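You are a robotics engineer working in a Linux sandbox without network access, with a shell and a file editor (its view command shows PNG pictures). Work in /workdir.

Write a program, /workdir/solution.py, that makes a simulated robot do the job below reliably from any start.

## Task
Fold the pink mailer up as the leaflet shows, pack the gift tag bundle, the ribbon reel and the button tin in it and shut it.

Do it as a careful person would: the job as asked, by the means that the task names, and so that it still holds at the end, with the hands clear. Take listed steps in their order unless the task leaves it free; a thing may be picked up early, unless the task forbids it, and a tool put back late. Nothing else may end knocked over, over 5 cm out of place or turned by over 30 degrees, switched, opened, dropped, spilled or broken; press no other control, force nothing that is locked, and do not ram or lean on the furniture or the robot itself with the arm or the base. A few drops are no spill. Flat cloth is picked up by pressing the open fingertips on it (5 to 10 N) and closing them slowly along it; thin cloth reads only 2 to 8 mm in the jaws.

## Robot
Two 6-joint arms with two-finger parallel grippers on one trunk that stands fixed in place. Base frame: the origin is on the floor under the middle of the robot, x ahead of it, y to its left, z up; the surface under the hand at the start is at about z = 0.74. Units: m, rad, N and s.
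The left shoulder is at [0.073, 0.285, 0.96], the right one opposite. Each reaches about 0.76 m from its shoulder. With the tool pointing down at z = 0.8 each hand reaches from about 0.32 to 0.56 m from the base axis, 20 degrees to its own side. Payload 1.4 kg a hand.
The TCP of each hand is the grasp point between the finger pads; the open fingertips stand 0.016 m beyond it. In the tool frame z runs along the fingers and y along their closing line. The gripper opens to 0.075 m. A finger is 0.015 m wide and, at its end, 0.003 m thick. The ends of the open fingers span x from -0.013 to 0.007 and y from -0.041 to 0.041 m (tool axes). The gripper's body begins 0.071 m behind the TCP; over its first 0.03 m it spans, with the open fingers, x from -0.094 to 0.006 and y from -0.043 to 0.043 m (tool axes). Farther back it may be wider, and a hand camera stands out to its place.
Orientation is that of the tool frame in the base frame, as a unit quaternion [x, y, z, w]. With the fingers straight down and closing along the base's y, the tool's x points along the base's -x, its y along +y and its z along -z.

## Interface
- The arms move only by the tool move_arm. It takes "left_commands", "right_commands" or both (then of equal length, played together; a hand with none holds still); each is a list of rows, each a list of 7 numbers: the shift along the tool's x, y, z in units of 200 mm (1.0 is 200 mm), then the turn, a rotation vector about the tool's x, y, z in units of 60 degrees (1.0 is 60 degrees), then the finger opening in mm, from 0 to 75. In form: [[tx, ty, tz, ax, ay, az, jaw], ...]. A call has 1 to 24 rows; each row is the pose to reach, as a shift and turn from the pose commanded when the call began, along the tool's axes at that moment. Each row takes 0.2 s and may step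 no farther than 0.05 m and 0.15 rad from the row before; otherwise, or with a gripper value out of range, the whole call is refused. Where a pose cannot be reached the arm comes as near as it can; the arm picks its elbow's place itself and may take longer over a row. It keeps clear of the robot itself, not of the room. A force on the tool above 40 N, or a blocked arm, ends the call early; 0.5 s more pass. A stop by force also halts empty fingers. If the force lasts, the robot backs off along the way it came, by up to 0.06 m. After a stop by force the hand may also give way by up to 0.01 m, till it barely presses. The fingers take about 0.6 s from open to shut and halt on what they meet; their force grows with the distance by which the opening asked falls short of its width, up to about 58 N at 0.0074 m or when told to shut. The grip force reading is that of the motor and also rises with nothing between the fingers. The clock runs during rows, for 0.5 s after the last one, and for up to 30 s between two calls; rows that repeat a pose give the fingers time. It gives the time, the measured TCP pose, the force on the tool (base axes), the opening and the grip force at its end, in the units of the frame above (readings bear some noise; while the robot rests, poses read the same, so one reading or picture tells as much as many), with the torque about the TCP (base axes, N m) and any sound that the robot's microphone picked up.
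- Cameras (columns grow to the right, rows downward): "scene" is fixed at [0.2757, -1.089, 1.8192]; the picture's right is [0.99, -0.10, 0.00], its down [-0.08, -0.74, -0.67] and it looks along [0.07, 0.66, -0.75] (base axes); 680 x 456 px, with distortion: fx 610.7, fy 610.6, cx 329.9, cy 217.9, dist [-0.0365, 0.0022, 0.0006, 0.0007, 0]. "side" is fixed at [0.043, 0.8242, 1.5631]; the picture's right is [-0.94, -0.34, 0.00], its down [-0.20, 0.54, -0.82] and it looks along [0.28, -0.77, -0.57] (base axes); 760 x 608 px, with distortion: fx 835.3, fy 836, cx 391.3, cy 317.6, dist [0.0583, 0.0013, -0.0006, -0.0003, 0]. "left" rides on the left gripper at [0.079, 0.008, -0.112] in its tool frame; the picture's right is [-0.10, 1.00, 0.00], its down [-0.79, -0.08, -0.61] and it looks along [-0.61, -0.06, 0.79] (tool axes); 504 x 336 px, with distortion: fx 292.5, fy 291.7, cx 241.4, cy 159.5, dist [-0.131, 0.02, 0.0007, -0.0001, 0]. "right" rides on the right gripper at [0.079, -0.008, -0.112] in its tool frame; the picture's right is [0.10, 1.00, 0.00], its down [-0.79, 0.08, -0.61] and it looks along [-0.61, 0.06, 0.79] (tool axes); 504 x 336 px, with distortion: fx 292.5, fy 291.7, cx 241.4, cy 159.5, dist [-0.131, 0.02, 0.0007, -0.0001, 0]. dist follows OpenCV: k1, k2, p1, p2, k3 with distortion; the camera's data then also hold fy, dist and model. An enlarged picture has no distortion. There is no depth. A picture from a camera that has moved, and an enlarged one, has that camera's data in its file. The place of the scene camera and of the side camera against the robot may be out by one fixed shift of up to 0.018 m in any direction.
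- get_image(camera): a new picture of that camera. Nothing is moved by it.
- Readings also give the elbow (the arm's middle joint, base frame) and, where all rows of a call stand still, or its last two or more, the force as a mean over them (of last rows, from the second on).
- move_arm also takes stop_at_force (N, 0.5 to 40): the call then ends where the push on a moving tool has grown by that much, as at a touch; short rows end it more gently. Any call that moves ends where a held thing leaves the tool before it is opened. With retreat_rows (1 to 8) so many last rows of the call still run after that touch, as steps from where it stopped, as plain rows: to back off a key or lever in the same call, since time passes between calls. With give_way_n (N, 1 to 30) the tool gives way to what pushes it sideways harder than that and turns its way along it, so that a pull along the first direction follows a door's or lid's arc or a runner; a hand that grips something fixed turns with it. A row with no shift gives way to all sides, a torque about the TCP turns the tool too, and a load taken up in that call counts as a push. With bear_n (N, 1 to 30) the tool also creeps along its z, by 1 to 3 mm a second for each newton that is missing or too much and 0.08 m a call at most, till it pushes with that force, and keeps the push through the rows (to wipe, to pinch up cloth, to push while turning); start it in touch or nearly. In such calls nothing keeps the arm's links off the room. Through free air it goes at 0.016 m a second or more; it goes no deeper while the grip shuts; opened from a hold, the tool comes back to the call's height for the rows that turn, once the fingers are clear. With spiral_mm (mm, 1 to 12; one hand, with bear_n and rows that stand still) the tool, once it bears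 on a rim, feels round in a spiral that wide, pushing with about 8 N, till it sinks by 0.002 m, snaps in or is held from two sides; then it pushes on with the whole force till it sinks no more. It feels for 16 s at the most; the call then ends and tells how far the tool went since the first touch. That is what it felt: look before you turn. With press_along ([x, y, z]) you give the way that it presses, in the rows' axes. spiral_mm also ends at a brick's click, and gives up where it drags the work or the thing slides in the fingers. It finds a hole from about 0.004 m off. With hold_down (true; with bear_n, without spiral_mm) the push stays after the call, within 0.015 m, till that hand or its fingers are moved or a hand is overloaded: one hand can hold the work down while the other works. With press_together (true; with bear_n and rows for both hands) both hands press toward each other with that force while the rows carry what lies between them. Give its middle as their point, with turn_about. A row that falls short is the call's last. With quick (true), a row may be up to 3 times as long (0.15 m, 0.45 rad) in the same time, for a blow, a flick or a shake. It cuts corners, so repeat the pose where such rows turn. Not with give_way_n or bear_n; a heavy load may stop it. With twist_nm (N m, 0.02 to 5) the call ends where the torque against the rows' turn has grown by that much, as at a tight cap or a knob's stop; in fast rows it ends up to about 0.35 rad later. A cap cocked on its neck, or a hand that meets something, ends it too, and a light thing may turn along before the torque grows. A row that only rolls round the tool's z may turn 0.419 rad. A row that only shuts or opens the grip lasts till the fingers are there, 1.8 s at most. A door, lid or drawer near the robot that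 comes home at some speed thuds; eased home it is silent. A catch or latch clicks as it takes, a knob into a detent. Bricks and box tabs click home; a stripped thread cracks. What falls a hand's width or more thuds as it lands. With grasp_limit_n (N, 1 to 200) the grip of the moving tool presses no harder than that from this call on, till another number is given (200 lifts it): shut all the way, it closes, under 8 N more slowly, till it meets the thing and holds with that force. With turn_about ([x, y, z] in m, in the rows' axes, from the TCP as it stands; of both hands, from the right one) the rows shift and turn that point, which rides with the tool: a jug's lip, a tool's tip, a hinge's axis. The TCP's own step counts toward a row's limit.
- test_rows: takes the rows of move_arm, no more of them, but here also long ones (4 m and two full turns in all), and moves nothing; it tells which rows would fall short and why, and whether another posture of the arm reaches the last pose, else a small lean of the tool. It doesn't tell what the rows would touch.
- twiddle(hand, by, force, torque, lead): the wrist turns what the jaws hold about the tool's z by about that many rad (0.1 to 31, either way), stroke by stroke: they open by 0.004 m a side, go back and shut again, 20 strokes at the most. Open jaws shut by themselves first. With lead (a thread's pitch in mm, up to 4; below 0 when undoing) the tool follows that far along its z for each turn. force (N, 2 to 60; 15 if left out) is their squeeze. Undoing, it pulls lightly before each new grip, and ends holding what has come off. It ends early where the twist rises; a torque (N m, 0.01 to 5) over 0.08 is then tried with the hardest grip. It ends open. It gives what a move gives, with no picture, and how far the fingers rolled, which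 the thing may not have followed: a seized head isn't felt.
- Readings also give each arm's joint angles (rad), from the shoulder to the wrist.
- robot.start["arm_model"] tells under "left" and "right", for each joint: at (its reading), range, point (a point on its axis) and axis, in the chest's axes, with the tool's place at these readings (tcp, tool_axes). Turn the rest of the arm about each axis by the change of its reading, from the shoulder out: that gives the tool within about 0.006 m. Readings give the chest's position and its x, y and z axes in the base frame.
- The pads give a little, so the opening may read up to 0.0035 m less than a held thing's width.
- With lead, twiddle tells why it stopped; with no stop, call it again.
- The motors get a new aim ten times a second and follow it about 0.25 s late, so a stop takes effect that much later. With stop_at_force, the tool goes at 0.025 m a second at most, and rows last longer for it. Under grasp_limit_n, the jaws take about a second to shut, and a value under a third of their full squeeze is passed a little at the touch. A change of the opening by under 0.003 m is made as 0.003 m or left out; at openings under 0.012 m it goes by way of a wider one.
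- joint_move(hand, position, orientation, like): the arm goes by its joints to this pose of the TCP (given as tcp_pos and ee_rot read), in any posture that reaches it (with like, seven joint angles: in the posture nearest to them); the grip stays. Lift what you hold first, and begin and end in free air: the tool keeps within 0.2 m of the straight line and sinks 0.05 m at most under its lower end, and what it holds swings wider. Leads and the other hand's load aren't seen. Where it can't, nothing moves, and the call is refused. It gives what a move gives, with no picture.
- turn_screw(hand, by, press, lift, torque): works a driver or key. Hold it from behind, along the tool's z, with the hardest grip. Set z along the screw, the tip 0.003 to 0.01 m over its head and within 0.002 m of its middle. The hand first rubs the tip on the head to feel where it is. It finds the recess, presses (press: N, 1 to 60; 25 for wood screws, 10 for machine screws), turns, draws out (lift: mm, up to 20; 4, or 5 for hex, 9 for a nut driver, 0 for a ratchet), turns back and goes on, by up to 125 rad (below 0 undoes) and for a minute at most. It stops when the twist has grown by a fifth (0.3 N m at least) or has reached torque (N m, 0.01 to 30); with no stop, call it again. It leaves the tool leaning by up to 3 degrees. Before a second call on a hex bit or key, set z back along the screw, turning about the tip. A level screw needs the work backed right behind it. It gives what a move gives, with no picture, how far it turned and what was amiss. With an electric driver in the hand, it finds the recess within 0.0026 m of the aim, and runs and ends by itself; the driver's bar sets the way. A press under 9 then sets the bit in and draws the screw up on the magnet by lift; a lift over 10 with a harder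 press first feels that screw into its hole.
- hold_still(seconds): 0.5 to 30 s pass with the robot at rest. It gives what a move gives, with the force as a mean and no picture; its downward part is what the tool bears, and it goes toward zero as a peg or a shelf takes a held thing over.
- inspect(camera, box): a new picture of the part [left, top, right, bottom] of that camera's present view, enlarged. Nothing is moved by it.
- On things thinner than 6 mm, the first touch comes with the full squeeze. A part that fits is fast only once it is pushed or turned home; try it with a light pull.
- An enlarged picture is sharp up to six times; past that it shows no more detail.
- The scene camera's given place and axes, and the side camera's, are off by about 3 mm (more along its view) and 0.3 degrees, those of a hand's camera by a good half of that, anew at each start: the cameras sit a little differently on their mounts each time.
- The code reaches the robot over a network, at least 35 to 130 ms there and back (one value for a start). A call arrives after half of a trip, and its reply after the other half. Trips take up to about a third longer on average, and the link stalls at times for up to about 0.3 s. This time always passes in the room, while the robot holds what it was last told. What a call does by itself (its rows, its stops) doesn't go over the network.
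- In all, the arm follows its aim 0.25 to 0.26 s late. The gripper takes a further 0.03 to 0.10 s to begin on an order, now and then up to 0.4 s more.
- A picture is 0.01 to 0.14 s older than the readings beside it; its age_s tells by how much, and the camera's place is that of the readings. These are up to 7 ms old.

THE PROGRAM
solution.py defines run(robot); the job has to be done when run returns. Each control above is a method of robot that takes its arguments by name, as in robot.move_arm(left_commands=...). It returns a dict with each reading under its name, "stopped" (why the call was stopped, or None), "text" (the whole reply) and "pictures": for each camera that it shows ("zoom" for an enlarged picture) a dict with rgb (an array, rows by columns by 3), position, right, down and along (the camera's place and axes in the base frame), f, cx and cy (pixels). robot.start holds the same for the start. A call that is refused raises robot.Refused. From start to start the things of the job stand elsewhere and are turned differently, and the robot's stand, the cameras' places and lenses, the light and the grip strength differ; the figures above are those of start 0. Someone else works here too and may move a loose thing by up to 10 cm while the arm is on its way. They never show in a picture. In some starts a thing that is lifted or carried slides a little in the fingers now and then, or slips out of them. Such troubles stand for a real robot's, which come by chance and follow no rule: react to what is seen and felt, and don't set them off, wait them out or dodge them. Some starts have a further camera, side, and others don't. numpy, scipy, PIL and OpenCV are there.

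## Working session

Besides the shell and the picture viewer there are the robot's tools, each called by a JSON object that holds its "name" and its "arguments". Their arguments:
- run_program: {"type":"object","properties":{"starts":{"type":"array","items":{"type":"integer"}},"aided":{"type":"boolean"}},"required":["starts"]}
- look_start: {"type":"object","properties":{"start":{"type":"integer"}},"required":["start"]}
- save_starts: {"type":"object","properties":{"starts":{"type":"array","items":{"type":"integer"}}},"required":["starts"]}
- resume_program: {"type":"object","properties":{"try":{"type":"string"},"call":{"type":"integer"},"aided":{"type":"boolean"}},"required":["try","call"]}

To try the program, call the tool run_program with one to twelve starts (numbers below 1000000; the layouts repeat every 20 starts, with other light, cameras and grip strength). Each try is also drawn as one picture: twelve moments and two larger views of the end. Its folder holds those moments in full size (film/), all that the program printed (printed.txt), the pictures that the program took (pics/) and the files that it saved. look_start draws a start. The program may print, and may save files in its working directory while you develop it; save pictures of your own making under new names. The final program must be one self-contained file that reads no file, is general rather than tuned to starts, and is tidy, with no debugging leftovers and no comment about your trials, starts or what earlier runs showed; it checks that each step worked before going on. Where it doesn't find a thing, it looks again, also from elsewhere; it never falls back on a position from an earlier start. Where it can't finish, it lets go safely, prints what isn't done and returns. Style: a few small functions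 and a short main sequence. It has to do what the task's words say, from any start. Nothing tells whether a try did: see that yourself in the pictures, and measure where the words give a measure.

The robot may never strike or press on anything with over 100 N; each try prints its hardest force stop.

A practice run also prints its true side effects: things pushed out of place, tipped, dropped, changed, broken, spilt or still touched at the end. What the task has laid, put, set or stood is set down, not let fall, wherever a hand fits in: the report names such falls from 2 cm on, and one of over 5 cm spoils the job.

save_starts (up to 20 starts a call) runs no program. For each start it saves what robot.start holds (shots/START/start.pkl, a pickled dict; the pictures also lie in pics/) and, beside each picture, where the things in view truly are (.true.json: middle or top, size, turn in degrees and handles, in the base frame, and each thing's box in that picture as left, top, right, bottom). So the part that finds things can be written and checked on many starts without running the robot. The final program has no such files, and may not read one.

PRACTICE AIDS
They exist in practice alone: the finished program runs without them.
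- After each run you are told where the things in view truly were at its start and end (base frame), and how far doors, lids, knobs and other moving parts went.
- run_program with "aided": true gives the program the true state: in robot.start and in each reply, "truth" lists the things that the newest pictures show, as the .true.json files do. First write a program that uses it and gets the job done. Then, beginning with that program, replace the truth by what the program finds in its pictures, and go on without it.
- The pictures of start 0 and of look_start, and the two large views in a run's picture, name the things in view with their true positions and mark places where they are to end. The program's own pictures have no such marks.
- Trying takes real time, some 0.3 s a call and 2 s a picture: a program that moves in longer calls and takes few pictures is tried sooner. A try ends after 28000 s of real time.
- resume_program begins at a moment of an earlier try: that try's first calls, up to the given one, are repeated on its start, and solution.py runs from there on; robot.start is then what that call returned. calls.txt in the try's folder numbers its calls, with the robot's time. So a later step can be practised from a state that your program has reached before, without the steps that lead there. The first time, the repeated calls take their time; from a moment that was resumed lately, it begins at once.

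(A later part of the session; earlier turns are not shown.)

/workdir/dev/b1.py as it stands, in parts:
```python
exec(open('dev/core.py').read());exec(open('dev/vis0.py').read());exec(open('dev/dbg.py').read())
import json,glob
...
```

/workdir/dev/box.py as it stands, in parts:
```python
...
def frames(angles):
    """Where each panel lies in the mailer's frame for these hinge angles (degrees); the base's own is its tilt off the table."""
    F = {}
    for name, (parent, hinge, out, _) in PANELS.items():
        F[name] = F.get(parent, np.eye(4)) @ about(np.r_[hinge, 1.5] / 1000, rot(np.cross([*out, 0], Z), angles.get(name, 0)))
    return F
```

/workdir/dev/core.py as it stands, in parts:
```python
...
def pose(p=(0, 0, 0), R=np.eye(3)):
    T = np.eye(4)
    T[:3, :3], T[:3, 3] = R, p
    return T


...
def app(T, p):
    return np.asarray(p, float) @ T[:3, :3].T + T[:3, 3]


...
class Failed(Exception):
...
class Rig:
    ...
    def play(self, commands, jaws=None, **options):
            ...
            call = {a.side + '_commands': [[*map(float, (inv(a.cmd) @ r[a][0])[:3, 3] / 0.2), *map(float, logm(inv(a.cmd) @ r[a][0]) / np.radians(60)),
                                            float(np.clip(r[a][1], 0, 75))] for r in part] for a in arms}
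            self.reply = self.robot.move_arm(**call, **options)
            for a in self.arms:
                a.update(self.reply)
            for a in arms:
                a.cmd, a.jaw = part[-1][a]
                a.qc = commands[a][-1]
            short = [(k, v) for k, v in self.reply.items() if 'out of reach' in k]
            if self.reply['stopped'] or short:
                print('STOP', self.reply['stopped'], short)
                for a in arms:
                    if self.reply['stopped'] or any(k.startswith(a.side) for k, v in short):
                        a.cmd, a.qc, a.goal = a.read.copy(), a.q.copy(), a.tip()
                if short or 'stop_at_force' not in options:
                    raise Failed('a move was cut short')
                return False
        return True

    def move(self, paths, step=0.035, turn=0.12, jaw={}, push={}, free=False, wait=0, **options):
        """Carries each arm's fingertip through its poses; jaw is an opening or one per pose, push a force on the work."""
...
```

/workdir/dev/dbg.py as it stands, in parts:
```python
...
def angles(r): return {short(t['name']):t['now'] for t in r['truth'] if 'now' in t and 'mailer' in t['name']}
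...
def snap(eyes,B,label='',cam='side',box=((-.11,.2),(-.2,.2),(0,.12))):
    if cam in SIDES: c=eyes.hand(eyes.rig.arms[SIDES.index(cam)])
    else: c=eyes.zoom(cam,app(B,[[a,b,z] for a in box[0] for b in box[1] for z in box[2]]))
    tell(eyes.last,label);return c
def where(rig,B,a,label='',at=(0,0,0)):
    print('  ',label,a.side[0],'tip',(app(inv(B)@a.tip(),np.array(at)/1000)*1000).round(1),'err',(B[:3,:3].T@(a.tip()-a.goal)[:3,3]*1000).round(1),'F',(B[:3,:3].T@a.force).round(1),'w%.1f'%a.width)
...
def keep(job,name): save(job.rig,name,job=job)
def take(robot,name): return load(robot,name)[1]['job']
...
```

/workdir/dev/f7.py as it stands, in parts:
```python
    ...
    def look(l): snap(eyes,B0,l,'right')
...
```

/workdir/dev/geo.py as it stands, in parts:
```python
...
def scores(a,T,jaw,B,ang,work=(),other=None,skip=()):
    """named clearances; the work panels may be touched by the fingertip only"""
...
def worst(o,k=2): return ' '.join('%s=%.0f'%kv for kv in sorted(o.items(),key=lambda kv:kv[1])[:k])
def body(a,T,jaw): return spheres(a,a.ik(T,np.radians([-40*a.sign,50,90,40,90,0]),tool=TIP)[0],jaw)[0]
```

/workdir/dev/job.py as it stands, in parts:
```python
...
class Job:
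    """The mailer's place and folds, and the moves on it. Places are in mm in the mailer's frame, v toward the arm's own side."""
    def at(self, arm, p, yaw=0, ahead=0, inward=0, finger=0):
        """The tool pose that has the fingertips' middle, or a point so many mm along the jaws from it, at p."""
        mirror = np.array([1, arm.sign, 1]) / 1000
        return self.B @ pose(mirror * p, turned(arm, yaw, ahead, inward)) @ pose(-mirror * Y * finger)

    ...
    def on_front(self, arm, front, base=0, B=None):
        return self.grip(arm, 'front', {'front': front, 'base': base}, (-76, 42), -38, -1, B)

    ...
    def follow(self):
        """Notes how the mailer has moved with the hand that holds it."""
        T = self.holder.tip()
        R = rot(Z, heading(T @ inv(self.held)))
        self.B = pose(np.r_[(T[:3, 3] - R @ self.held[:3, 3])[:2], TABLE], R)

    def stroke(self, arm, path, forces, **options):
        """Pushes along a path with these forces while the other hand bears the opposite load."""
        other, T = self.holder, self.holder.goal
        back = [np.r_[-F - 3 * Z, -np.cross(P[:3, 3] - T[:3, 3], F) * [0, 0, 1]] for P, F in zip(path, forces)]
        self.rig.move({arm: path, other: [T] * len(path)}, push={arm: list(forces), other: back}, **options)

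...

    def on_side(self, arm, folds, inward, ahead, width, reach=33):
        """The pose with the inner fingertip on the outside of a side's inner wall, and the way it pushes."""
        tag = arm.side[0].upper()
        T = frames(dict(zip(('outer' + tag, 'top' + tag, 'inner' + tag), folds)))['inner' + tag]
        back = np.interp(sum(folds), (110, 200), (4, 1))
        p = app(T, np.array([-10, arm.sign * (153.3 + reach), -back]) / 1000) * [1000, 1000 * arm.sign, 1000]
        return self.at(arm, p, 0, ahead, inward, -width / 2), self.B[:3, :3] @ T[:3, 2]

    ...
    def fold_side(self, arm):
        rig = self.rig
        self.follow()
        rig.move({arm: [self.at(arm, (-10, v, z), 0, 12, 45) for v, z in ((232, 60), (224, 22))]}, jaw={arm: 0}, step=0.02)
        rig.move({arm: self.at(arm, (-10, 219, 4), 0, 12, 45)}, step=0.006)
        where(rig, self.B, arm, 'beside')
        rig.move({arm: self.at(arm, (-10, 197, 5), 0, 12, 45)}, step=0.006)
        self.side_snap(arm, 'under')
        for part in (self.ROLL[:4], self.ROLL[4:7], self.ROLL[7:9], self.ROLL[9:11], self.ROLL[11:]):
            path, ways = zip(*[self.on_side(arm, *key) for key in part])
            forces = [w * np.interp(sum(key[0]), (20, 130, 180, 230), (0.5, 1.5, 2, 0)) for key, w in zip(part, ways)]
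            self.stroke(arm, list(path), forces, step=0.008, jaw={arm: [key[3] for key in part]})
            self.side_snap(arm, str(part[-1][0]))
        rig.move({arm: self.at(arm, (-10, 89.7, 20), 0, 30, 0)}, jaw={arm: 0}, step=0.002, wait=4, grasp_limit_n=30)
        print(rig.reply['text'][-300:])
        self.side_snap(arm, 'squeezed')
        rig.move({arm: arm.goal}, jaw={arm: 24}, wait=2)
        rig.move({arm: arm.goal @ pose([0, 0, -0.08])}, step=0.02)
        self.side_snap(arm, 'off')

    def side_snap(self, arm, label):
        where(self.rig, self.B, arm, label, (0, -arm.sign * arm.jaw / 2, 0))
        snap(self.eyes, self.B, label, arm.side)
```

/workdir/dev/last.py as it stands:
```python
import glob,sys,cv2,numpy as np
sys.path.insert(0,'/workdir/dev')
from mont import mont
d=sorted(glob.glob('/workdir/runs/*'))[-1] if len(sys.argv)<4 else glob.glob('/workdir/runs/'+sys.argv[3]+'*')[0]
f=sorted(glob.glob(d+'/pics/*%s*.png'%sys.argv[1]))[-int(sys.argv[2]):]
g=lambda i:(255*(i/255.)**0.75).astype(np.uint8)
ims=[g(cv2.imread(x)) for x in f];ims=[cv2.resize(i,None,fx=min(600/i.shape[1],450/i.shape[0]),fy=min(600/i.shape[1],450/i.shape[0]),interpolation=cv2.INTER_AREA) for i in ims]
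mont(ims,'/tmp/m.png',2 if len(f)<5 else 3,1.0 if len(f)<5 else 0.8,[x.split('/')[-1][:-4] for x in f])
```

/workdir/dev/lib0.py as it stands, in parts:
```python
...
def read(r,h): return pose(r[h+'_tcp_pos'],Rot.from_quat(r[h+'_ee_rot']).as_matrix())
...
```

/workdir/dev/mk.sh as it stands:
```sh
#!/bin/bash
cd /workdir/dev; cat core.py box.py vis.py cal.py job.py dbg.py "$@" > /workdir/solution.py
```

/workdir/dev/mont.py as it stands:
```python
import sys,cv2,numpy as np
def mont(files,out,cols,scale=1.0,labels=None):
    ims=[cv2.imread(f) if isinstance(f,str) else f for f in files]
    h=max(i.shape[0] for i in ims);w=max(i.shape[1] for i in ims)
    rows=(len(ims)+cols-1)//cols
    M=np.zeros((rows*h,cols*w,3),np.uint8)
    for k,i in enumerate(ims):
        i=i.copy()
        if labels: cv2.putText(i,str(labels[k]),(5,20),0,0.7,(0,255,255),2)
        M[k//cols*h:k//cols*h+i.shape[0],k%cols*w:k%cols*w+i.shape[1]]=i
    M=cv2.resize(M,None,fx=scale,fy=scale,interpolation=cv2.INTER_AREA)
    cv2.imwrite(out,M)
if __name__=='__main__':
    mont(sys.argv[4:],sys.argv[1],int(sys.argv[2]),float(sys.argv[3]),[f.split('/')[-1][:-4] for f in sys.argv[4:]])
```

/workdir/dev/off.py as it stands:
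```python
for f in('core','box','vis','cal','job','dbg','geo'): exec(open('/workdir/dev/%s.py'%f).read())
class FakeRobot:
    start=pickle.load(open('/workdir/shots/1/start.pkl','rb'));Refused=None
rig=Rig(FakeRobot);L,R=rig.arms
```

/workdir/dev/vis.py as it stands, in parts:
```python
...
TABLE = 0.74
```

{"name": "resume_program", "arguments": {"try": "041_start13", "call": 156, "aided": true}}

```text
start 13: the program crashed; ended at 299 s after 18 calls; force stops 0; side effects: mailer front is still touched; mailer right inner is still touched; picture: runs/043_start13/film.png
truly, at the start (base frame, m): pink mailer middle [0.382, 0.0, 0.741], turned -118.0 degrees; gift tag bundle middle [0.508, 0.306, 0.748], turned 60.0 degrees; pink mailer inside top [0.386, -0.002, 0.743], turned -118.0 degrees; ribbon reel middle [0.377, -0.276, 0.748], turned -35.0 degrees; button tin middle [0.462, -0.257, 0.748], turned 83.0 degrees; pink mailer front wall middle [0.314, 0.037, 0.741], turned to 0.0 degrees (shut 90.0, open 0.0); pink mailer left front ear middle [0.368, 0.135, 0.741], turned to -0.0 degrees (shut 90.0, open 0.0); pink mailer right inner wall middle [0.297, -0.158, 0.741], turned to 0.0 degrees (shut 90.0, open 0.0); pink mailer right back ear middle [0.397, -0.135, 0.741], turned to 0.0 degrees (shut 90.0, open 0.0); pink mailer right wall top middle [0.311, -0.132, 0.741], turned to 0.0 degrees (shut 90.0, open 0.0); pink mailer left outer wall middle [0.439, 0.105, 0.741], turned to -0.0 degrees (shut 90.0, open 0.0); pink mailer right lid wing middle [0.471, -0.163, 0.741], turned to 0.0 degrees (shut 90.0, open 0.0); pink mailer right outer wall middle [0.325, -0.106, 0.741], turned to -0.0 degrees (shut 90.0, open 0.0); pink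 mailer left wall top middle [0.453, 0.132, 0.741], turned to -0.0 degrees (shut 90.0, open 0.0); pink mailer right front ear middle [0.262, -0.063, 0.741], turned to -0.0 degrees (shut 90.0, open 0.0); pink mailer left inner wall middle [0.467, 0.157, 0.741], turned to 0.0 degrees (shut 90.0, open 0.0)
truly, at the end (base frame, m): pink mailer middle [0.407, -0.01, 0.746], turned -92.0 degrees; gift tag bundle middle [0.508, 0.306, 0.748], turned 60.0 degrees; pink mailer inside top [0.411, -0.011, 0.748], turned -92.0 degrees; ribbon reel middle [0.377, -0.276, 0.748], turned -35.0 degrees; button tin middle [0.462, -0.257, 0.748], turned 83.0 degrees; pink mailer left front ear middle [0.382, 0.083, 0.766], turned to 85.5 degrees (shut 90.0, open 0.0); pink mailer front wall middle [0.356, -0.007, 0.773], turned to 91.2 degrees (shut 90.0, open 0.0); pink mailer right inner wall middle [0.403, -0.115, 0.816], turned to 62.2 degrees (shut 90.0, open 0.0); pink mailer right front ear middle [0.375, -0.099, 0.776], turned to 87.4 degrees (shut 90.0, open 0.0); pink mailer right wall top middle [0.402, -0.136, 0.797], turned to 28.5 degrees (shut 90.0, open 0.0); pink mailer right outer wall middle [0.403, -0.119, 0.773], turned to 50.4 degrees (shut 90.0, open 0.0); pink mailer left outer wall middle [0.412, 0.109, 0.741], turned to 3.1 degrees (shut 90.0, open 0.0); pink mailer left back ear middle [0.454, 0.083, 0.774], turned to 79.3 degrees (shut 90.0, open 0.0); pink mailer right back ear middle [0.446, -0.103, 0.784], turned to 82.5 degrees (shut 90.0, open 0.0); pink mailer left wall top middle [0.413, 0.139, 0.742], turned to 0.9 degrees (shut 90.0, open 0.0); pink mailer back wall middle [0.47, -0.012, 0.77], turned to 63.6 degrees (shut 90.0, open 0.0)
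truly, parts that move: pink mailer front wall turns from 90 (shut) to 0 (open) degrees: 0 at the start, 0 to 91.2 on the way, 91.2 at the end; pink mailer left front ear turns from 90 (shut) to 0 (open) degrees: -0 at the start, -10.3 to 151.1 on the way, 85.5 at the end; pink mailer right inner wall turns from 90 (shut) to 0 (open) degrees: 0 at the start, 0 to 112.8 on the way, 62.2 at the end; pink mailer right back ear turns from 90 (shut) to 0 (open) degrees: 0 at the start, -1.1 to 153.1 on the way, 82.5 at the end; pink mailer right wall top turns from 90 (shut) to 0 (open) degrees: 0 at the start, 0 to 56.5 on the way, 28.5 at the end; pink mailer left outer wall turns from 90 (shut) to 0 (open) degrees: -0 at the start, -0 to 3.1 on the way, 3.1 at the end; pink mailer right lid wing turns from 90 (shut) to 0 (open) degrees: 0 at the start, 0 to 0.4 on the way, 0.4 at the end; pink mailer right outer wall turns from 90 (shut) to 0 (open) degrees: -0 at the start, -0 to 90.5 on the way, 50.4 at the end
 0.1 -2.7 -1.5] F [ 5.8 -3.9 -3.2] w0.0
[under] box (416.0 0.0 0.0) tilt 0 z 1 Lbaea=79 Lfrea=86 Lto=1 Rbaea=82 Rfrea=87 Rin=16 Rto=1 ba=62 fr=90
   (45, 5, 20) r tip [  -7.7 -151.    74.3] err [2.3 0.7 0.7] F [ 6.9 -2.3 -2.3] w29.9
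[(45, 5, 20)] box (416.0 0.0 0.0) tilt 0 z 2 Lbaea=79 Lfrea=86 Lto=1 Rbaea=82 Rfrea=87 Rin=28 Rou=39 Rto=8 ba=62 fr=90
   (90, 15, 28) r tip [-14.  -74.   86.9] err [-4.4 -1.7 -2.1] F [ 3.2 -2.4  2.1] w58.1
[(90, 15, 28)] box (416.0 0.0 0.0) tilt 0 z 1 Lbaea=79 Lfrea=86 Lto=1 Rbaea=90 Rfrea=90 Rin=30 Rou=90 Rto=10 fr=90
   (90, 42, 48) r tip [-13.  -58.5  61.8] err [-3.5 -3.1 -1.3] F [ 0.7 -2.9  6.4] w55.2
[(90, 42, 48)] box (416.0 0.0 0.0) tilt 0 z 1 Lbaea=79 Lfrea=86 Lto=1 Rbaea=95 Rfrea=90 Rin=38 Rou=90 Rto=53 fr=90
   (90, 65, 70) r tip [ -7.  -59.2  45.6] err [3.  2.6 9.1] F [-6.1 -5.1  4.4] w35.6
[(90, 65, 70)] box (416.0 0.0 0.0) tilt 0 z 1 Lbaea=79 Lfrea=86 Lto=1 Rbaea=94 Rfrea=90 Rin=67 Rou=90 Rto=56 ba=62 fr=90
   (90, 83, 83) r tip [ -3.6 -72.6  38. ] err [ 6.4  3.2 13.6] F [-5.9 -7.5  7.7] w22.7
[(90, 83, 83)] box (416.0 0.0 0.0) tilt 0 z 1 Lbaea=79 Lfrea=86 Lto=1 Rbaea=89 Rfrea=89 Rin=102 Rou=88 Rto=48 ba=62 fr=90
ripper_force: 29.7
right_joint angles: [0.627, 0.511, 0.0, 2.049, 0.12, 1.887, 0.567]
right_elbow: [0.1809, -0.213, 1.1899]
right joints allow a turn about the tool's z of: [1.396, -1.745]
chest position: [-0.0003, -0.0002, 0.96]
chest axes: [[1.0, 0.0, 0.0002], [0.0, 1.0, 0.0], [-0.0002, 0.0, 1.0]]
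   squeezed r tip [ -2.9 -84.7  36.8] err [ 7.1  5.  16.8] F [-7.7 -6.8 11.2] w18.3
[squeezed] box (416.0 1.0 0.0) tilt 0 z 1 Lbaea=79 Lfrea=86 Lto=1 Rbaea=89 Rfrea=89 Rin=113 Rou=90 Rto=44 ba=62 fr=90
STOP stopped in row 4 (right hand): the held thing left the tool; the commanded pose is now the measured one []
Traceback (most recent call last):
  File "solution.py", line 968, in run
    job.fold_side(R)
    ~~~~~~~~~~~~~^^^
  File "solution.py", line 855, in fold_side
    rig.move({arm: arm.goal @ pose([0, 0, -0.08])}, step=0.02)
    ~~~~~~~~^^^^^^^^^^^^^^^^^^^^^^^^^^^^^^^^^^^^^^^^^^^^^^^^^^
  File "solution.py", line 249, in move
    ok = self.play(commands, jaws, **options)
  File "solution.py", line 226, in play
    raise Failed('a move was cut short')
<run_path>.Failed: a move was cut short
```

```bash
cd /workdir; python3 dev/last.py right 6
```

```text
(no output)
```

View /tmp/m.png

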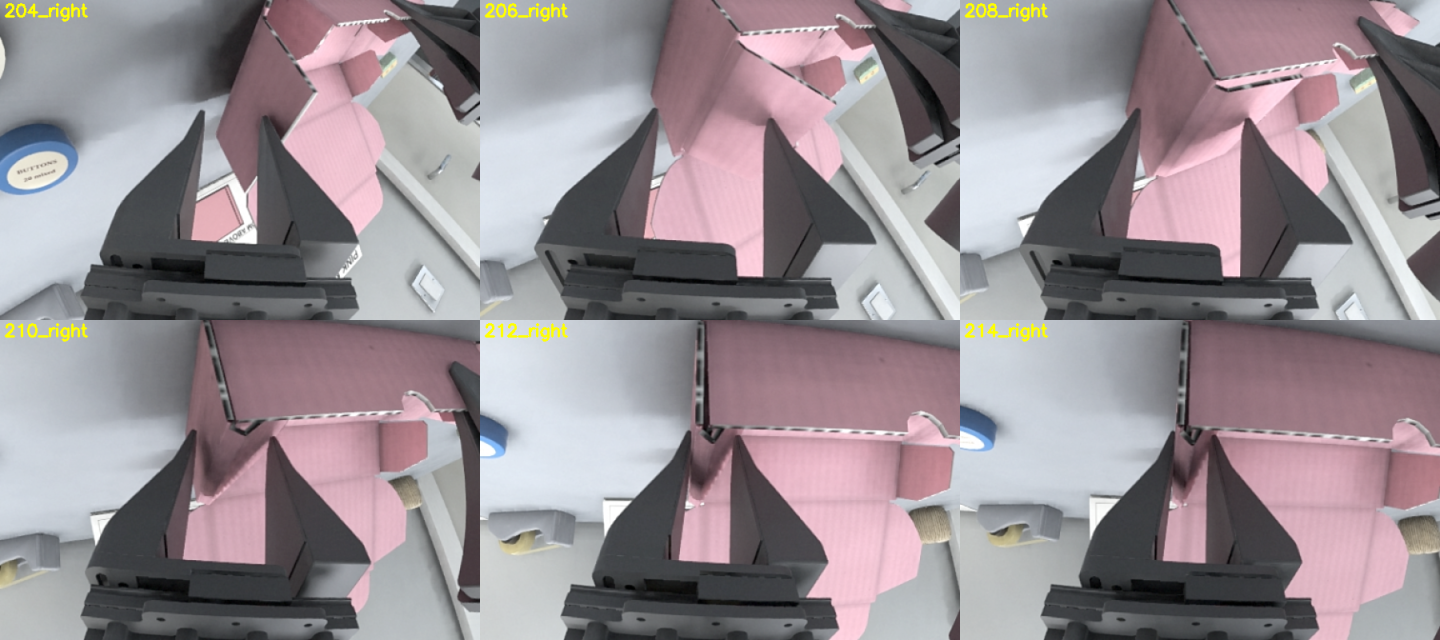

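```bash
cd /workdir; python3 - <<'E'
s=open('dev/job.py').read()
s+='''
    def behind_wing(self, arm, back, out=0):
        T = frames({**self.angles, 'back': back})['lid']
        p = app(T, np.array([135, arm.sign * (100 + out), -5]) / 1000) * [1000, 1000 * arm.sign, 1000]
        return self.at(arm, p, 0, np.interp(back, (50, 100), (-12, 5)), 58)

    def right_back(self, arm):
        """Pushes the back wall upright by the lid's wing."""
        rig, rest = self.rig, self.angles['back']
        rig.move({arm: [self.behind_wing(arm, a, out) for a, out in ((95, 70), (rest - 12, 60), (rest - 12, 0))]}, jaw={arm: 0}, step=0.02)
        where(rig, self.B, arm, 'behind')
        rig.move({arm: [self.behind_wing(arm, a) for a in np.linspace(rest, 97, 4)]}, step=0.01, wait=5)
        self.side_snap(arm, 'righted')
        rig.move({arm: [self.behind_wing(arm, a, out) for a, out in ((72, 0), (72, 60), (100, 80))]}, step=0.02)
        self.side_snap(arm, 'righted')
'''
open('dev/job.py','w').write(s)
s=open('dev/core.py').read()
s=s.replace("""                if short or 'stop_at_force' not in options:
                    raise Failed('a move was cut short')
""","""                if short or not ('stop_at_force' in options or 'left the tool' in self.reply['stopped']):
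                    raise Failed('a move was cut short')
""")
open('dev/core.py','w').write(s)
E
cat > /tmp/o2.py <<'E'
exec(open('/workdir/dev/off.py').read())
job=Job();job.B=B=pose([.42,0,TABLE])
job.angles=ang={'back':62,'front':90,'innerL':14,'innerR':14,'front earL':90,'back earL':90}
H=body(R,job.on_front(R,90),3)
for a,o in((95,70),(50,60),(50,0),(62,0),(80,0),(97,0)):
    print(a,o,worst(scores(L,job.behind_wing(L,a,o),0,B,{**ang,'back':max(a,62) if o==0 else 62},['wingL'],H),4))
E
python3 /tmp/o2.py
```

```text
95 70 J5=37 wingL:finger=69 leaf=69 innerL:finger=73
50 60 ik=-53
50 0 leaf=-21 J4=5 wingL:finger=13 lid:finger=23
62 0 wingL:finger=2 leaf=3 lid:finger=14 back:finger=27
80 0 wingL:finger=1 lid:finger=14 back:finger=28 back earL:finger=31
97 0 wingL:finger=5 lid:finger=14 back:finger=29 back earL:finger=32
```

```bash
cd /workdir; sed -i 's/(50, 100), (-12, 5))/(50, 100), (0, 8))/; s/(rest - 12, 60), (rest - 12, 0)/(rest - 8, 50), (rest - 8, 0)/' dev/job.py; cat > dev/g9.py <<'E'
def run(robot):
    job=take(robot,'a6');rig=job.rig;L,R=rig.arms
    job.right_back(R)
    keep(job,'a6b')
    job.fold_side(R)
    rig.move({R:job.at(R,(-40,170,110),40,10,31)},free=True)
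    job.look([R]);snap(job.eyes,job.B,'rest','scene')
    keep(job,'a7')
E
dev/mk.sh g9.py
```

```text
(no output)
```

{"name": "resume_program", "arguments": {"try": "041_start13", "call": 156, "aided": true}}

```text
start 13: the program ran to its end; ended at 310 s after 27 calls; force stops 0; side effects: mailer front is still touched; picture: runs/044_start13/film.png
truly, at the start (base frame, m): pink mailer middle [0.382, 0.0, 0.741], turned -118.0 degrees; gift tag bundle middle [0.508, 0.306, 0.748], turned 60.0 degrees; pink mailer inside top [0.386, -0.002, 0.743], turned -118.0 degrees; ribbon reel middle [0.377, -0.276, 0.748], turned -35.0 degrees; button tin middle [0.462, -0.257, 0.748], turned 83.0 degrees; pink mailer front wall middle [0.314, 0.037, 0.741], turned to 0.0 degrees (shut 90.0, open 0.0); pink mailer left front ear middle [0.368, 0.135, 0.741], turned to -0.0 degrees (shut 90.0, open 0.0); pink mailer right inner wall middle [0.297, -0.158, 0.741], turned to 0.0 degrees (shut 90.0, open 0.0); pink mailer right back ear middle [0.397, -0.135, 0.741], turned to 0.0 degrees (shut 90.0, open 0.0); pink mailer right wall top middle [0.311, -0.132, 0.741], turned to 0.0 degrees (shut 90.0, open 0.0); pink mailer left outer wall middle [0.439, 0.105, 0.741], turned to -0.0 degrees (shut 90.0, open 0.0); pink mailer right lid wing middle [0.471, -0.163, 0.741], turned to 0.0 degrees (shut 90.0, open 0.0); pink mailer right outer wall middle [0.325, -0.106, 0.741], turned to -0.0 degrees (shut 90.0, open 0.0); pink mailer left wall top middle [0.453, 0.132, 0.741], turned to -0.0 degrees (shut 90.0, open 0.0); pink mailer right front ear middle [0.262, -0.063, 0.741], turned to -0.0 degrees (shut 90.0, open 0.0); pink mailer left inner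 wall middle [0.467, 0.157, 0.741], turned to 0.0 degrees (shut 90.0, open 0.0)
truly, at the end (base frame, m): pink mailer middle [0.414, -0.003, 0.743], turned -91.0 degrees; gift tag bundle middle [0.508, 0.306, 0.748], turned 60.0 degrees; pink mailer inside top [0.418, -0.003, 0.744], turned -91.0 degrees; ribbon reel middle [0.377, -0.276, 0.748], turned -35.0 degrees; button tin middle [0.462, -0.257, 0.748], turned 83.0 degrees; pink mailer left front ear middle [0.386, 0.09, 0.766], turned to 85.5 degrees (shut 90.0, open 0.0); pink mailer front wall middle [0.363, -0.002, 0.769], turned to 90.5 degrees (shut 90.0, open 0.0); pink mailer left outer wall middle [0.416, 0.117, 0.742], turned to 0.9 degrees (shut 90.0, open 0.0); pink mailer left back ear middle [0.451, 0.091, 0.771], turned to 79.3 degrees (shut 90.0, open 0.0); pink mailer right wall top middle [0.413, -0.129, 0.789], turned to 36.6 degrees (shut 90.0, open 0.0); pink mailer right inner wall middle [0.413, -0.107, 0.806], turned to 59.4 degrees (shut 90.0, open 0.0); pink mailer left wall top middle [0.416, 0.147, 0.742], turned to 0.9 degrees (shut 90.0, open 0.0); pink mailer back wall middle [0.472, -0.003, 0.769], turned to 77.4 degrees (shut 90.0, open 0.0); pink mailer right outer wall middle [0.413, -0.112, 0.765], turned to 51.1 degrees (shut 90.0, open 0.0); pink mailer right front ear middle [0.384, -0.093, 0.769], turned to 87.4 degrees (shut 90.0, open 0.0); pink mailer right lid wing middle [0.486, -0.103, 0.846], turned to 1.4 degrees (shut 90.0, open 0.0)
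truly, parts that move: pink mailer front wall turns from 90 (shut) to 0 (open) degrees: 0 at the start, 0 to 92.6 on the way, 90.5 at the end; pink mailer left front ear turns from 90 (shut) to 0 (open) degrees: -0 at the start, -0 to 85.5 on the way, 85.5 at the end; pink mailer right inner wall turns from 90 (shut) to 0 (open) degrees: 0 at the start, 0 to 111.6 on the way, 59.4 at the end; pink mailer right back ear turns from 90 (shut) to 0 (open) degrees: 0 at the start, 0 to 95.9 on the way, 82.5 at the end; pink mailer right wall top turns from 90 (shut) to 0 (open) degrees: 0 at the start, -0.1 to 69.9 on the way, 36.6 at the end; pink mailer left outer wall turns from 90 (shut) to 0 (open) degrees: -0 at the start, -0 to 0.9 on the way, 0.9 at the end; pink mailer right lid wing turns from 90 (shut) to 0 (open) degrees: 0 at the start, 0 to 3.1 on the way, 1.4 at the end; pink mailer right outer wall turns from 90 (shut) to 0 (open) degrees: -0 at the start, -0 to 90.5 on the way, 51.1 at the end
righted] box (416.0 0.0 0.0) tilt 0 z 1 Lbaea=79 Lfrea=86 Lto=1 Rbaea=82 Rin=14 Rliwi=1 Rto=1 ba=79 fr=90
CHECKPOINT a6b call 161
   beside r tip [  -9.4 -219.1    6.6] err [ 0.6 -0.1  2.6] F [ 0.4 -2.1  3.5] w0.0
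   under r tip [ -10.2 -201.7    2.5] err [-0.2 -4.7 -2.5] F [ 5.7 -5.4 -2.2] w0.0
[under] box (416.0 0.0 0.0) tilt 0 z 1 Lbaea=79 Lfrea=86 Lto=1 Rbaea=82 Rfrea=87 Rin=14 ba=79 fr=90
   (45, 5, 20) r tip [  -5.9 -151.    74.1] err [4.1 0.7 0.6] F [ 6.3 -3.2 -2.4] w29.9
[(45, 5, 20)] box (416.0 0.0 0.0) tilt 0 z 2 Lbaea=79 Lfrea=86 Lto=1 Rbaea=82 Rfrea=87 Rin=30 Rliwi=1 Rou=38 Rto=9 fr=90
   (90, 15, 28) r tip [-13.4 -71.4  87. ] err [-3.8  0.9 -1.8] F [ 3.7 -2.7  2.3] w58.1
[(90, 15, 28)] box (416.0 0.0 0.0) tilt 0 z 1 Lbaea=79 Lfrea=86 Lto=1 Rbaea=90 Rfrea=90 Rin=32 Rliwi=1 Rou=90 Rto=12 fr=90
   (90, 42, 48) r tip [-12.5 -56.4  62.3] err [-3.  -1.  -0.8] F [ 1.2 -2.   7. ] w54.1
[(90, 42, 48)] box (416.0 0.0 0.0) tilt 0 z 1 Lbaea=79 Lfrea=86 Lto=1 Rbaea=91 Rfrea=90 Rin=45 Rliwi=1 Rou=90 Rto=47 fr=90
   (90, 65, 70) r tip [ -5.8 -58.1  44.4] err [4.1 3.7 8.1] F [-4.7 -5.1  3.9] w38.1
[(90, 65, 70)] box (416.0 0.0 0.0) tilt 0 z 1 Lbaea=79 Lfrea=86 Rbaea=96 Rfrea=90 Rin=52 Rliwi=1 Rou=90 Rto=70 ba=79 fr=90
   (90, 83, 83) r tip [ -2.2 -73.8  36. ] err [ 7.7  2.  11.8] F [-5.1 -6.1  4.6] w19.4
[(90, 83, 83)] box (416.0 0.0 0.0) tilt 0 z 1 Lbaea=79 Lfrea=86 Rbaea=93 Rfrea=90 Rin=91 Rliwi=1 Rou=90 Rto=67 ba=79 fr=90
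ipper_force: 31.4
right_joint angles: [0.625, 0.52, 0.0, 2.047, 0.119, 1.906, 0.553]
right_elbow: [0.1829, -0.2108, 1.1888]
right joints allow a turn about the tool's z of: [1.396, -1.571]
chest position: [-0.0002, -0.0002, 0.96]
chest axes: [[1.0, 0.0, 0.0002], [0.0, 1.0, 0.0], [-0.0002, 0.0, 1.0]]
   squeezed r tip [ -1.9 -89.5  34.4] err [ 8.1  0.2 14.4] F [-6.4 -6.8  8.2] w8.8
[squeezed] box (417.0 0.0 0.0) tilt 0 z 1 Lbaea=79 Lfrea=86 Rbaea=90 Rfrea=90 Rin=112 Rliwi=1 Rou=90 Rto=68 ba=80 fr=90
   off r tip [-45.8 -78.5  91.2] err [ 4.1 -0.8  1.8] F [ 4.3  2.9 -2.5] w23.8
[off] box (414.0 -3.0 -1.0) tilt 1 z 3 Lbaea=79 Lfrea=86 Lou=1 Lto=1 Rbaea=82 Rfrea=87 Rin=59 Rou=51 Rto=37 ba=77 fr=91
[look] box (414.0 -3.0 -1.0) tilt 1 z 3 Lbaea=79 Lfrea=86 Lou=1 Lto=1 Rfrea=87 Rin=59 Rliwi=1 Rou=51 Rto=37 ba=77 fr=90
     fit-true (-0.7 0.5 0.6) moved (-5.4 -2.5 -0.5) tipfix [[0.6, 0.3, -0.3]] [187 439]
[rest] box (414.0 -3.0 -1.0) tilt 1 z 3 Lbaea=79 Lfrea=86 Lou=1 Lto=1 Rfrea=87 Rin=59 Rliwi=1 Rou=51 Rto=37 ba=77 fr=90
CHECKPOINT a7 call 183
```

```bash
cd /workdir; python3 - <<'E'
s=open('dev/job.py').read()
a=s.index("        for part in (self.ROLL[:4]");b=s.index("    def side_snap")
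s=s[:a]+'''        path, ways = zip(*[self.on_side(arm, *key) for key in self.ROLL])
        forces = [w * np.interp(sum(key[0]), (20, 130, 180, 230), (0.5, 1.5, 2, 2)) for key, w in zip(self.ROLL, ways)]
        self.stroke(arm, list(path), forces, step=0.008, jaw={arm: [key[3] for key in self.ROLL]})
        self.side_snap(arm, 'rolled')

'''+s[b:]
s=s.replace("        self.side_snap(arm, 'under')\n","")
s=s.replace("""        where(self.rig, self.B, arm, label, (0, -arm.sign * arm.jaw / 2, 0))
""","""        where(self.rig, self.B, arm, label, (0, -arm.sign * arm.jaw / 2, 0))
""")
open('dev/job.py','w').write(s)
s=open('dev/core.py').read()
s=s.replace("""            short = [(k, v)""","""            if 'sound' in self.reply['text'] or 'click' in self.reply['text']: print('   HEARD', [(k, v) for k, v in self.reply.items() if k != 'text' and ('sound' in k or 'click' in str(v)[:200])])
            short = [(k, v)""")
open('dev/core.py','w').write(s)
E
cat > dev/g9.py <<'E'
def run(robot):
    job=take(robot,'a6b');rig=job.rig;L,R=rig.arms;arm=R
    job.fold_side(R)
    keep(job,'a6c')
    P=lambda z,t=0:job.at(arm,(-10,89.7,z),0,30,t)
    rig.move({arm:P(32)},jaw={arm:0},step=0.003,wait=3,grasp_limit_n=8);job.side_snap(arm,'shut')
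    rig.move({arm:P(25)},push={arm:-8*Z},step=0.003,wait=2);job.side_snap(arm,'8N')
    rig.move({arm:P(18)},push={arm:-15*Z},step=0.003,wait=2);job.side_snap(arm,'15N')
    rig.move({arm:P(18)},push={arm:-10*Z},wait=4,grasp_limit_n=30);job.side_snap(arm,'hard')
    print(list(rig.reply))
    rig.move({arm:arm.goal},jaw={arm:28},wait=2);job.side_snap(arm,'open')
E
dev/mk.sh g9.py
```

```text
(no output)
```

{"name": "resume_program", "arguments": {"try": "044_start13", "call": 161, "aided": true}}

```text
start 13: the program ran to its end; ended at 309 s after 16 calls; force stops 0; side effects: mailer front is still touched; mailer right inner is still touched; picture: runs/045_start13/film.png
truly, at the start (base frame, m): pink mailer middle [0.382, 0.0, 0.741], turned -118.0 degrees; gift tag bundle middle [0.508, 0.306, 0.748], turned 60.0 degrees; pink mailer inside top [0.386, -0.002, 0.743], turned -118.0 degrees; ribbon reel middle [0.377, -0.276, 0.748], turned -35.0 degrees; button tin middle [0.462, -0.257, 0.748], turned 83.0 degrees; pink mailer front wall middle [0.314, 0.037, 0.741], turned to 0.0 degrees (shut 90.0, open 0.0); pink mailer left front ear middle [0.368, 0.135, 0.741], turned to -0.0 degrees (shut 90.0, open 0.0); pink mailer right inner wall middle [0.297, -0.158, 0.741], turned to 0.0 degrees (shut 90.0, open 0.0); pink mailer right back ear middle [0.397, -0.135, 0.741], turned to 0.0 degrees (shut 90.0, open 0.0); pink mailer right wall top middle [0.311, -0.132, 0.741], turned to 0.0 degrees (shut 90.0, open 0.0); pink mailer left outer wall middle [0.439, 0.105, 0.741], turned to -0.0 degrees (shut 90.0, open 0.0); pink mailer right lid wing middle [0.471, -0.163, 0.741], turned to 0.0 degrees (shut 90.0, open 0.0); pink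 mailer right outer wall middle [0.325, -0.106, 0.741], turned to -0.0 degrees (shut 90.0, open 0.0); pink mailer left wall top middle [0.453, 0.132, 0.741], turned to -0.0 degrees (shut 90.0, open 0.0); pink mailer right front ear middle [0.262, -0.063, 0.741], turned to -0.0 degrees (shut 90.0, open 0.0); pink mailer left inner wall middle [0.467, 0.157, 0.741], turned to 0.0 degrees (shut 90.0, open 0.0)
truly, at the end (base frame, m): pink mailer middle [0.414, -0.001, 0.741], turned -90.0 degrees; gift tag bundle middle [0.508, 0.306, 0.748], turned 60.0 degrees; pink mailer inside top [0.418, -0.001, 0.743], turned -90.0 degrees; ribbon reel middle [0.377, -0.276, 0.748], turned -35.0 degrees; button tin middle [0.462, -0.257, 0.748], turned 83.0 degrees; pink mailer right front ear middle [0.384, -0.091, 0.766], turned to 89.5 degrees (shut 90.0, open 0.0); pink mailer right outer wall middle [0.413, -0.094, 0.768], turned to 89.8 degrees (shut 90.0, open 0.0); pink mailer right inner wall middle [0.413, -0.084, 0.773], turned to 113.6 degrees (shut 90.0, open 0.0); pink mailer right wall top middle [0.413, -0.091, 0.796], turned to 57.2 degrees (shut 90.0, open 0.0); pink mailer left front ear middle [0.385, 0.091, 0.766], turned to 85.5 degrees (shut 90.0, open 0.0); pink mailer front wall middle [0.362, 0.0, 0.768], turned to 90.8 degrees (shut 90.0, open 0.0); pink mailer right back ear middle [0.447, -0.091, 0.77], turned to 89.4 degrees (shut 90.0, open 0.0); pink mailer left outer wall middle [0.414, 0.119, 0.742], turned to 0.7 degrees (shut 90.0, open 0.0); pink mailer left back ear middle [0.448, 0.093, 0.77], turned to 79.3 degrees (shut 90.0, open 0.0); pink mailer left wall top middle [0.414, 0.149, 0.742], turned to 0.9 degrees (shut 90.0, open 0.0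); pink mailer back wall middle [0.47, -0.001, 0.768], turned to 80.3 degrees (shut 90.0, open 0.0)
truly, parts that move: pink mailer front wall turns from 90 (shut) to 0 (open) degrees: 0 at the start, 0 to 92.6 on the way, 90.8 at the end; pink mailer left front ear turns from 90 (shut) to 0 (open) degrees: -0 at the start, -0 to 85.5 on the way, 85.5 at the end; pink mailer right inner wall turns from 90 (shut) to 0 (open) degrees: 0 at the start, 0 to 118.5 on the way, 113.6 at the end; pink mailer right back ear turns from 90 (shut) to 0 (open) degrees: 0 at the start, 0 to 91.4 on the way, 89.4 at the end; pink mailer right wall top turns from 90 (shut) to 0 (open) degrees: 0 at the start, 0 to 66 on the way, 57.2 at the end; pink mailer left outer wall turns from 90 (shut) to 0 (open) degrees: -0 at the start, -0 to 0.7 on the way, 0.7 at the end; pink mailer right lid wing turns from 90 (shut) to 0 (open) degrees: 0 at the start, 0 to 3.1 on the way, 1.4 at the end; pink mailer right outer wall turns from 90 (shut) to 0 (open) degrees: -0 at the start, -0 to 90.5 on the way, 89.8 at the end
   beside r tip [  -9.5 -220.     6. ] err [ 0.5 -1.   2. ] F [ 0.8 -1.6  3.5] w0.0
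   rolled r tip [ -4.7 -75.6  33.9] err [5.2 0.3 9.8] F [-4.8 -3.7  5.1] w18.7
[rolled] box (416.0 1.0 0.0) tilt 0 z 1 Lbaea=79 Lfrea=86 Rbaea=90 Rfrea=89 Rin=95 Rliwi=1 Rou=89 Rto=65 ba=79 fr=90
CHECKPOINT a6c call 167
   shut r tip [ -8.7 -91.   34. ] err [ 1.3 -1.3  2. ] F [-0.3 -3.1 -5. ] w11.2
[shut] box (414.0 -3.0 -1.0) tilt 1 z 3 Lbaea=79 Lfrea=86 Rbaea=90 Rfrea=90 Rin=112 Rliwi=1 Rou=90 Rto=63 ba=79 fr=91
   8N r tip [-12.2 -89.9  20.7] err [-2.2 -0.2 -4.3] F [ 1.5 -0.7 10.3] w8.8
[8N] box (414.0 -1.0 0.0) tilt 0 z 1 Lbaea=79 Lfrea=86 Lou=1 Rbaea=90 Rfrea=90 Rin=118 Rliwi=1 Rou=90 Rto=61 ba=80 fr=91
   15N r tip [-14.6 -92.   17.1] err [-4.6 -2.3 -0.9] F [-2.2 -0.9 21.9] w8.8
[15N] box (414.0 -1.0 0.0) tilt 0 z 2 Lbaea=79 Lfrea=86 Lou=1 Rbaea=90 Rfrea=90 Rin=118 Rliwi=1 Rou=90 Rto=62 ba=80 fr=91
   hard r tip [-10.5 -91.9  18.9] err [-0.5 -2.2  0.9] F [-5.2 -2.  15.6] w8.4
[hard] box (414.0 -1.0 0.0) tilt 0 z 1 Lbaea=79 Lfrea=86 Lou=1 Rbaea=90 Rfrea=90 Rin=118 Rliwi=1 Rou=90 Rto=62 ba=80 fr=91
['stopped', 'text', 'clock', 'left_tcp_pos', 'left_ee_rot', 'left_contact_force', 'left_mean force', 'left_wrist_torque', 'left_finger_gap', 'left_gripper_force', 'left_joint angles', 'left_elbow', 'right_tcp_pos', 'right_ee_rot', 'right_contact_force', 'right_mean force', 'right_wrist_torque', 'right_finger_gap', 'right_gripper_force', 'right_joint angles', 'right_elbow', "right joints allow a turn about the tool's z of", 'chest position', 'chest axes', 'truth', 'pictures']
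   open r tip [-15.1 -78.5   8.5] err [-5.1 -2.8 -9.4] F [0.8 0.5 1.6] w28.4
[open] box (414.0 -1.0 0.0) tilt 0 z 1 Lbaea=79 Lfrea=86 Lou=1 Lto=1 Rbaea=89 Rfrea=90 Rin=114 Rou=90 Rto=57 ba=80 fr=91
```

```bash
cd /workdir; python3 - <<'E'
s=open('dev/job.py').read()
a=s.index("    def on_side(");b=s.index("    def side_snap")
s=s[:a]+'''    # The inner fingertip's v and z, the tool's lean inward and ahead, the opening, and the push inward and down.
    ROLL = np.array([(197, 5, 45, 12, 0, 0.5, 0), (186, 12, 45, 12, 0, 0.5, -0.5), (182, 31, 45, 14, 0, 0.5, -0.5), (170, 54, 43, 16, 10, 0.7, -0.5),
                     (152, 74, 40, 18, 30, 1, -0.3), (128, 87, 38, 20, 45, 1, 0), (101, 92, 36, 23, 55, 1.2, 0.5), (74, 88, 35, 26, 58, 1, 1),
                     (68, 77, 35, 28, 48, 1, 2), (70, 63, 32, 30, 38, 0, 4), (72, 50, 25, 30, 28, 0, 8), (74, 38, 15, 30, 23, 0, 9),
                     (77, 25, 7, 30, 19, 0, 8), (81, 15, 2, 30, 14.5, 0, 6), (84.5, 11, 0, 30, 10.5, 0, 5)])

    def roll(self, arm, keys):
        path = [self.at(arm, (-10, v, z), 0, ahead, inward, -width / 2) for v, z, inward, ahead, width, _, _ in keys]
        self.stroke(arm, path, [self.B[:3, :3] @ [0, -arm.sign * k[5], -k[6]] for k in keys], step=0.007, jaw={arm: keys[:, 4]})

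    def fold_side(self, arm):
        rig = self.rig
        self.follow()
        rig.move({arm: [self.at(arm, (-10, v, z), 0, 12, 45) for v, z in ((232, 60), (224, 22))]}, jaw={arm: 0}, step=0.02)
        rig.move({arm: self.at(arm, (-10, 219, 4), 0, 12, 45)}, step=0.006)
        where(rig, self.B, arm, 'beside')
        self.roll(arm, self.ROLL[:9])

'''+s[b:]
open('dev/job.py','w').write(s)
E
cat > dev/g9.py <<'E'
def run(robot):
    job=take(robot,'a6b');rig=job.rig;L,R=rig.arms;arm=R
    job.fold_side(R)
    keep(job,'a6c')
    for i in range(9,15):
        job.roll(R,job.ROLL[i:i+1]);job.side_snap(arm,str(i))
    rig.move({arm:arm.goal},push={arm:-5*Z},jaw={arm:0},wait=4,grasp_limit_n=20);job.side_snap(arm,'hard')
    rig.move({arm:arm.goal},jaw={arm:28},wait=2);job.side_snap(arm,'open')
E
dev/mk.sh g9.py
```

```text
(no output)
```

{"name": "resume_program", "arguments": {"try": "044_start13", "call": 161, "aided": true}}

```text
start 13: the program ran to its end; ended at 308 s after 20 calls; force stops 0; side effects: mailer front is still touched; mailer right inner is still touched; picture: runs/046_start13/film.png
truly, at the start (base frame, m): pink mailer middle [0.382, 0.0, 0.741], turned -118.0 degrees; gift tag bundle middle [0.508, 0.306, 0.748], turned 60.0 degrees; pink mailer inside top [0.386, -0.002, 0.743], turned -118.0 degrees; ribbon reel middle [0.377, -0.276, 0.748], turned -35.0 degrees; button tin middle [0.462, -0.257, 0.748], turned 83.0 degrees; pink mailer front wall middle [0.314, 0.037, 0.741], turned to 0.0 degrees (shut 90.0, open 0.0); pink mailer left front ear middle [0.368, 0.135, 0.741], turned to -0.0 degrees (shut 90.0, open 0.0); pink mailer right inner wall middle [0.297, -0.158, 0.741], turned to 0.0 degrees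 (shut 90.0, open 0.0); pink mailer right back ear middle [0.397, -0.135, 0.741], turned to 0.0 degrees (shut 90.0, open 0.0); pink mailer right wall top middle [0.311, -0.132, 0.741], turned to 0.0 degrees (shut 90.0, open 0.0); pink mailer left outer wall middle [0.439, 0.105, 0.741], turned to -0.0 degrees (shut 90.0, open 0.0); pink mailer right lid wing middle [0.471, -0.163, 0.741], turned to 0.0 degrees (shut 90.0, open 0.0); pink mailer right outer wall middle [0.325, -0.106, 0.741], turned to -0.0 degrees (shut 90.0, open 0.0); pink mailer left wall top middle [0.453, 0.132, 0.741], turned to -0.0 degrees (shut 90.0, open 0.0); pink mailer right front ear middle [0.262, -0.063, 0.741], turned to -0.0 degrees (shut 90.0, open 0.0); pink mailer left inner wall middle [0.467, 0.157, 0.741], turned to 0.0 degrees (shut 90.0, open 0.0)
truly, at the end (base frame, m): pink mailer middle [0.414, -0.004, 0.742], turned -91.0 degrees; gift tag bundle middle [0.508, 0.306, 0.748], turned 60.0 degrees; pink mailer inside top [0.418, -0.004, 0.744], turned -91.0 degrees; ribbon reel middle [0.377, -0.276, 0.748], turned -35.0 degrees; button tin middle [0.462, -0.257, 0.748], turned 83.0 degrees; pink mailer right front ear middle [0.384, -0.094, 0.767], turned to 89.8 degrees (shut 90.0, open 0.0); pink mailer right outer wall middle [0.413, -0.098, 0.768], turned to 90.4 degrees (shut 90.0, open 0.0); pink mailer right inner wall middle [0.413, -0.091, 0.772], turned to 118.3 degrees (shut 90.0, open 0.0); pink mailer right wall top middle [0.413, -0.095, 0.796], turned to 60.1 degrees (shut 90.0, open 0.0); pink mailer left front ear middle [0.386, 0.088, 0.768], turned to 85.5 degrees (shut 90.0, open 0.0); pink mailer front wall middle [0.363, -0.004, 0.769], turned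 to 90.1 degrees (shut 90.0, open 0.0); pink mailer right back ear middle [0.447, -0.095, 0.77], turned to 89.9 degrees (shut 90.0, open 0.0); pink mailer left outer wall middle [0.415, 0.116, 0.744], turned to 0.5 degrees (shut 90.0, open 0.0); pink mailer left back ear middle [0.449, 0.089, 0.772], turned to 79.3 degrees (shut 90.0, open 0.0); pink mailer left wall top middle [0.415, 0.146, 0.744], turned to 0.9 degrees (shut 90.0, open 0.0); pink mailer back wall middle [0.47, -0.005, 0.769], turned to 80.2 degrees (shut 90.0, open 0.0)
truly, parts that move: pink mailer front wall turns from 90 (shut) to 0 (open) degrees: 0 at the start, 0 to 90.5 on the way, 90.1 at the end; pink mailer left front ear turns from 90 (shut) to 0 (open) degrees: -0 at the start, -0 to 85.5 on the way, 85.5 at the end; pink mailer right inner wall turns from 90 (shut) to 0 (open) degrees: 0 at the start, 0 to 119 on the way, 118.3 at the end; pink mailer right back ear turns from 90 (shut) to 0 (open) degrees: 0 at the start, 0 to 91.1 on the way, 89.9 at the end; pink mailer right wall top turns from 90 (shut) to 0 (open) degrees: 0 at the start, 0 to 71.1 on the way, 60.1 at the end; pink mailer left outer wall turns from 90 (shut) to 0 (open) degrees: -0 at the start, -0 to 0.5 on the way, 0.5 at the end; pink mailer right lid wing turns from 90 (shut) to 0 (open) degrees: 0 at the start, 0 to 1.4 on the way, 1.4 at the end; pink mailer right outer wall turns from 90 (shut) to 0 (open) degrees: -0 at the start, -0 to 90.5 on the way, 90.4 at the end
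   beside r tip [  -8.6 -219.9    6.3] err [ 1.4 -0.9  2.3] F [ 0.9 -1.5  3.5] w0.0
CHECKPOINT a6c call 165
   9 r tip [-11.5 -69.3  64.9] err [-1.6  0.8  1.7] F [ 0.9 -0.8  7.1] w37.8
[9] box (417.0 0.0 0.0) tilt 0 z 2 Lbaea=79 Lfrea=86 Lto=1 Rbaea=89 Rfrea=89 Rin=40 Rliwi=1 Rou=88 Rto=47 fr=90
   10 r tip [-13.2 -73.4  47.6] err [-3.4 -1.5 -2.5] F [-3.4 -2.   7.2] w28.4
[10] box (417.0 0.0 0.0) tilt 0 z 2 Lbaea=79 Lfrea=86 Lto=1 Rbaea=90 Rfrea=89 Rin=64 Rliwi=1 Rou=88 Rto=71 fr=90
   11 r tip [-19.  -77.1  29.9] err [-9.2 -3.2 -8.1] F [-2.6 -2.4  5.4] w21.3
[11] box (414.0 -3.0 -1.0) tilt 0 z 2 Lbaea=79 Lfrea=86 Lto=1 Rbaea=89 Rfrea=89 Rin=97 Rliwi=1 Rou=89 Rto=65 fr=90
   12 r tip [-25.8 -82.5  13.5] err [-15.9  -5.5 -11.4] F [-3.1 -3.5  6.4] w17.6
[12] box (412.0 -6.0 -2.0) tilt 0 z 2 Lbaea=79 Lfrea=86 Lto=1 Rbaea=89 Rfrea=89 Rin=108 Rou=89 Rto=62 ba=78 fr=90
STOP stopped in row 2 (right hand): the held thing left the tool; the commanded pose is now the measured one []
   13 r tip [-21.9 -84.7   8.4] err [0. 0. 0.] F [ 0.2 -0.   0.8] w14.1
[13] box (413.0 -5.0 -1.0) tilt 1 z 2 Lbaea=79 Lfrea=86 Lto=1 Rbaea=90 Rfrea=90 Rin=112 Rou=90 Rto=62 ba=79 fr=90
STOP stopped in row 2 (right hand): the held thing left the tool; the commanded pose is now the measured one []
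   14 r tip [-20.2 -88.3   7.8] err [0. 0. 0.] F [ 0.8 -0.1  2. ] w10.6
[14] box (414.0 -4.0 -1.0) tilt 1 z 2 Lbaea=79 Lfrea=86 Lto=1 Rbaea=90 Rfrea=90 Rin=118 Rou=90 Rto=60 ba=80 fr=90
   hard r tip [-20.7 -93.9   8.1] err [-0.5 -0.3  0.3] F [0.1 0.1 5.2] w8.8
[hard] box (414.0 -4.0 -1.0) tilt 1 z 2 Lbaea=79 Lfrea=86 Lto=1 Rbaea=90 Rfrea=90 Rin=119 Rou=90 Rto=61 ba=80 fr=90
   open r tip [-20.  -86.9   8.4] err [ 0.1 -7.4  0.9] F [-1.1 -0.5  2.5] w27.5
[open] box (414.0 -4.0 -1.0) tilt 1 z 2 Lbaea=79 Lfrea=86 Lto=1 Rbaea=90 Rfrea=90 Rin=118 Rou=90 Rto=60 ba=80 fr=90
```

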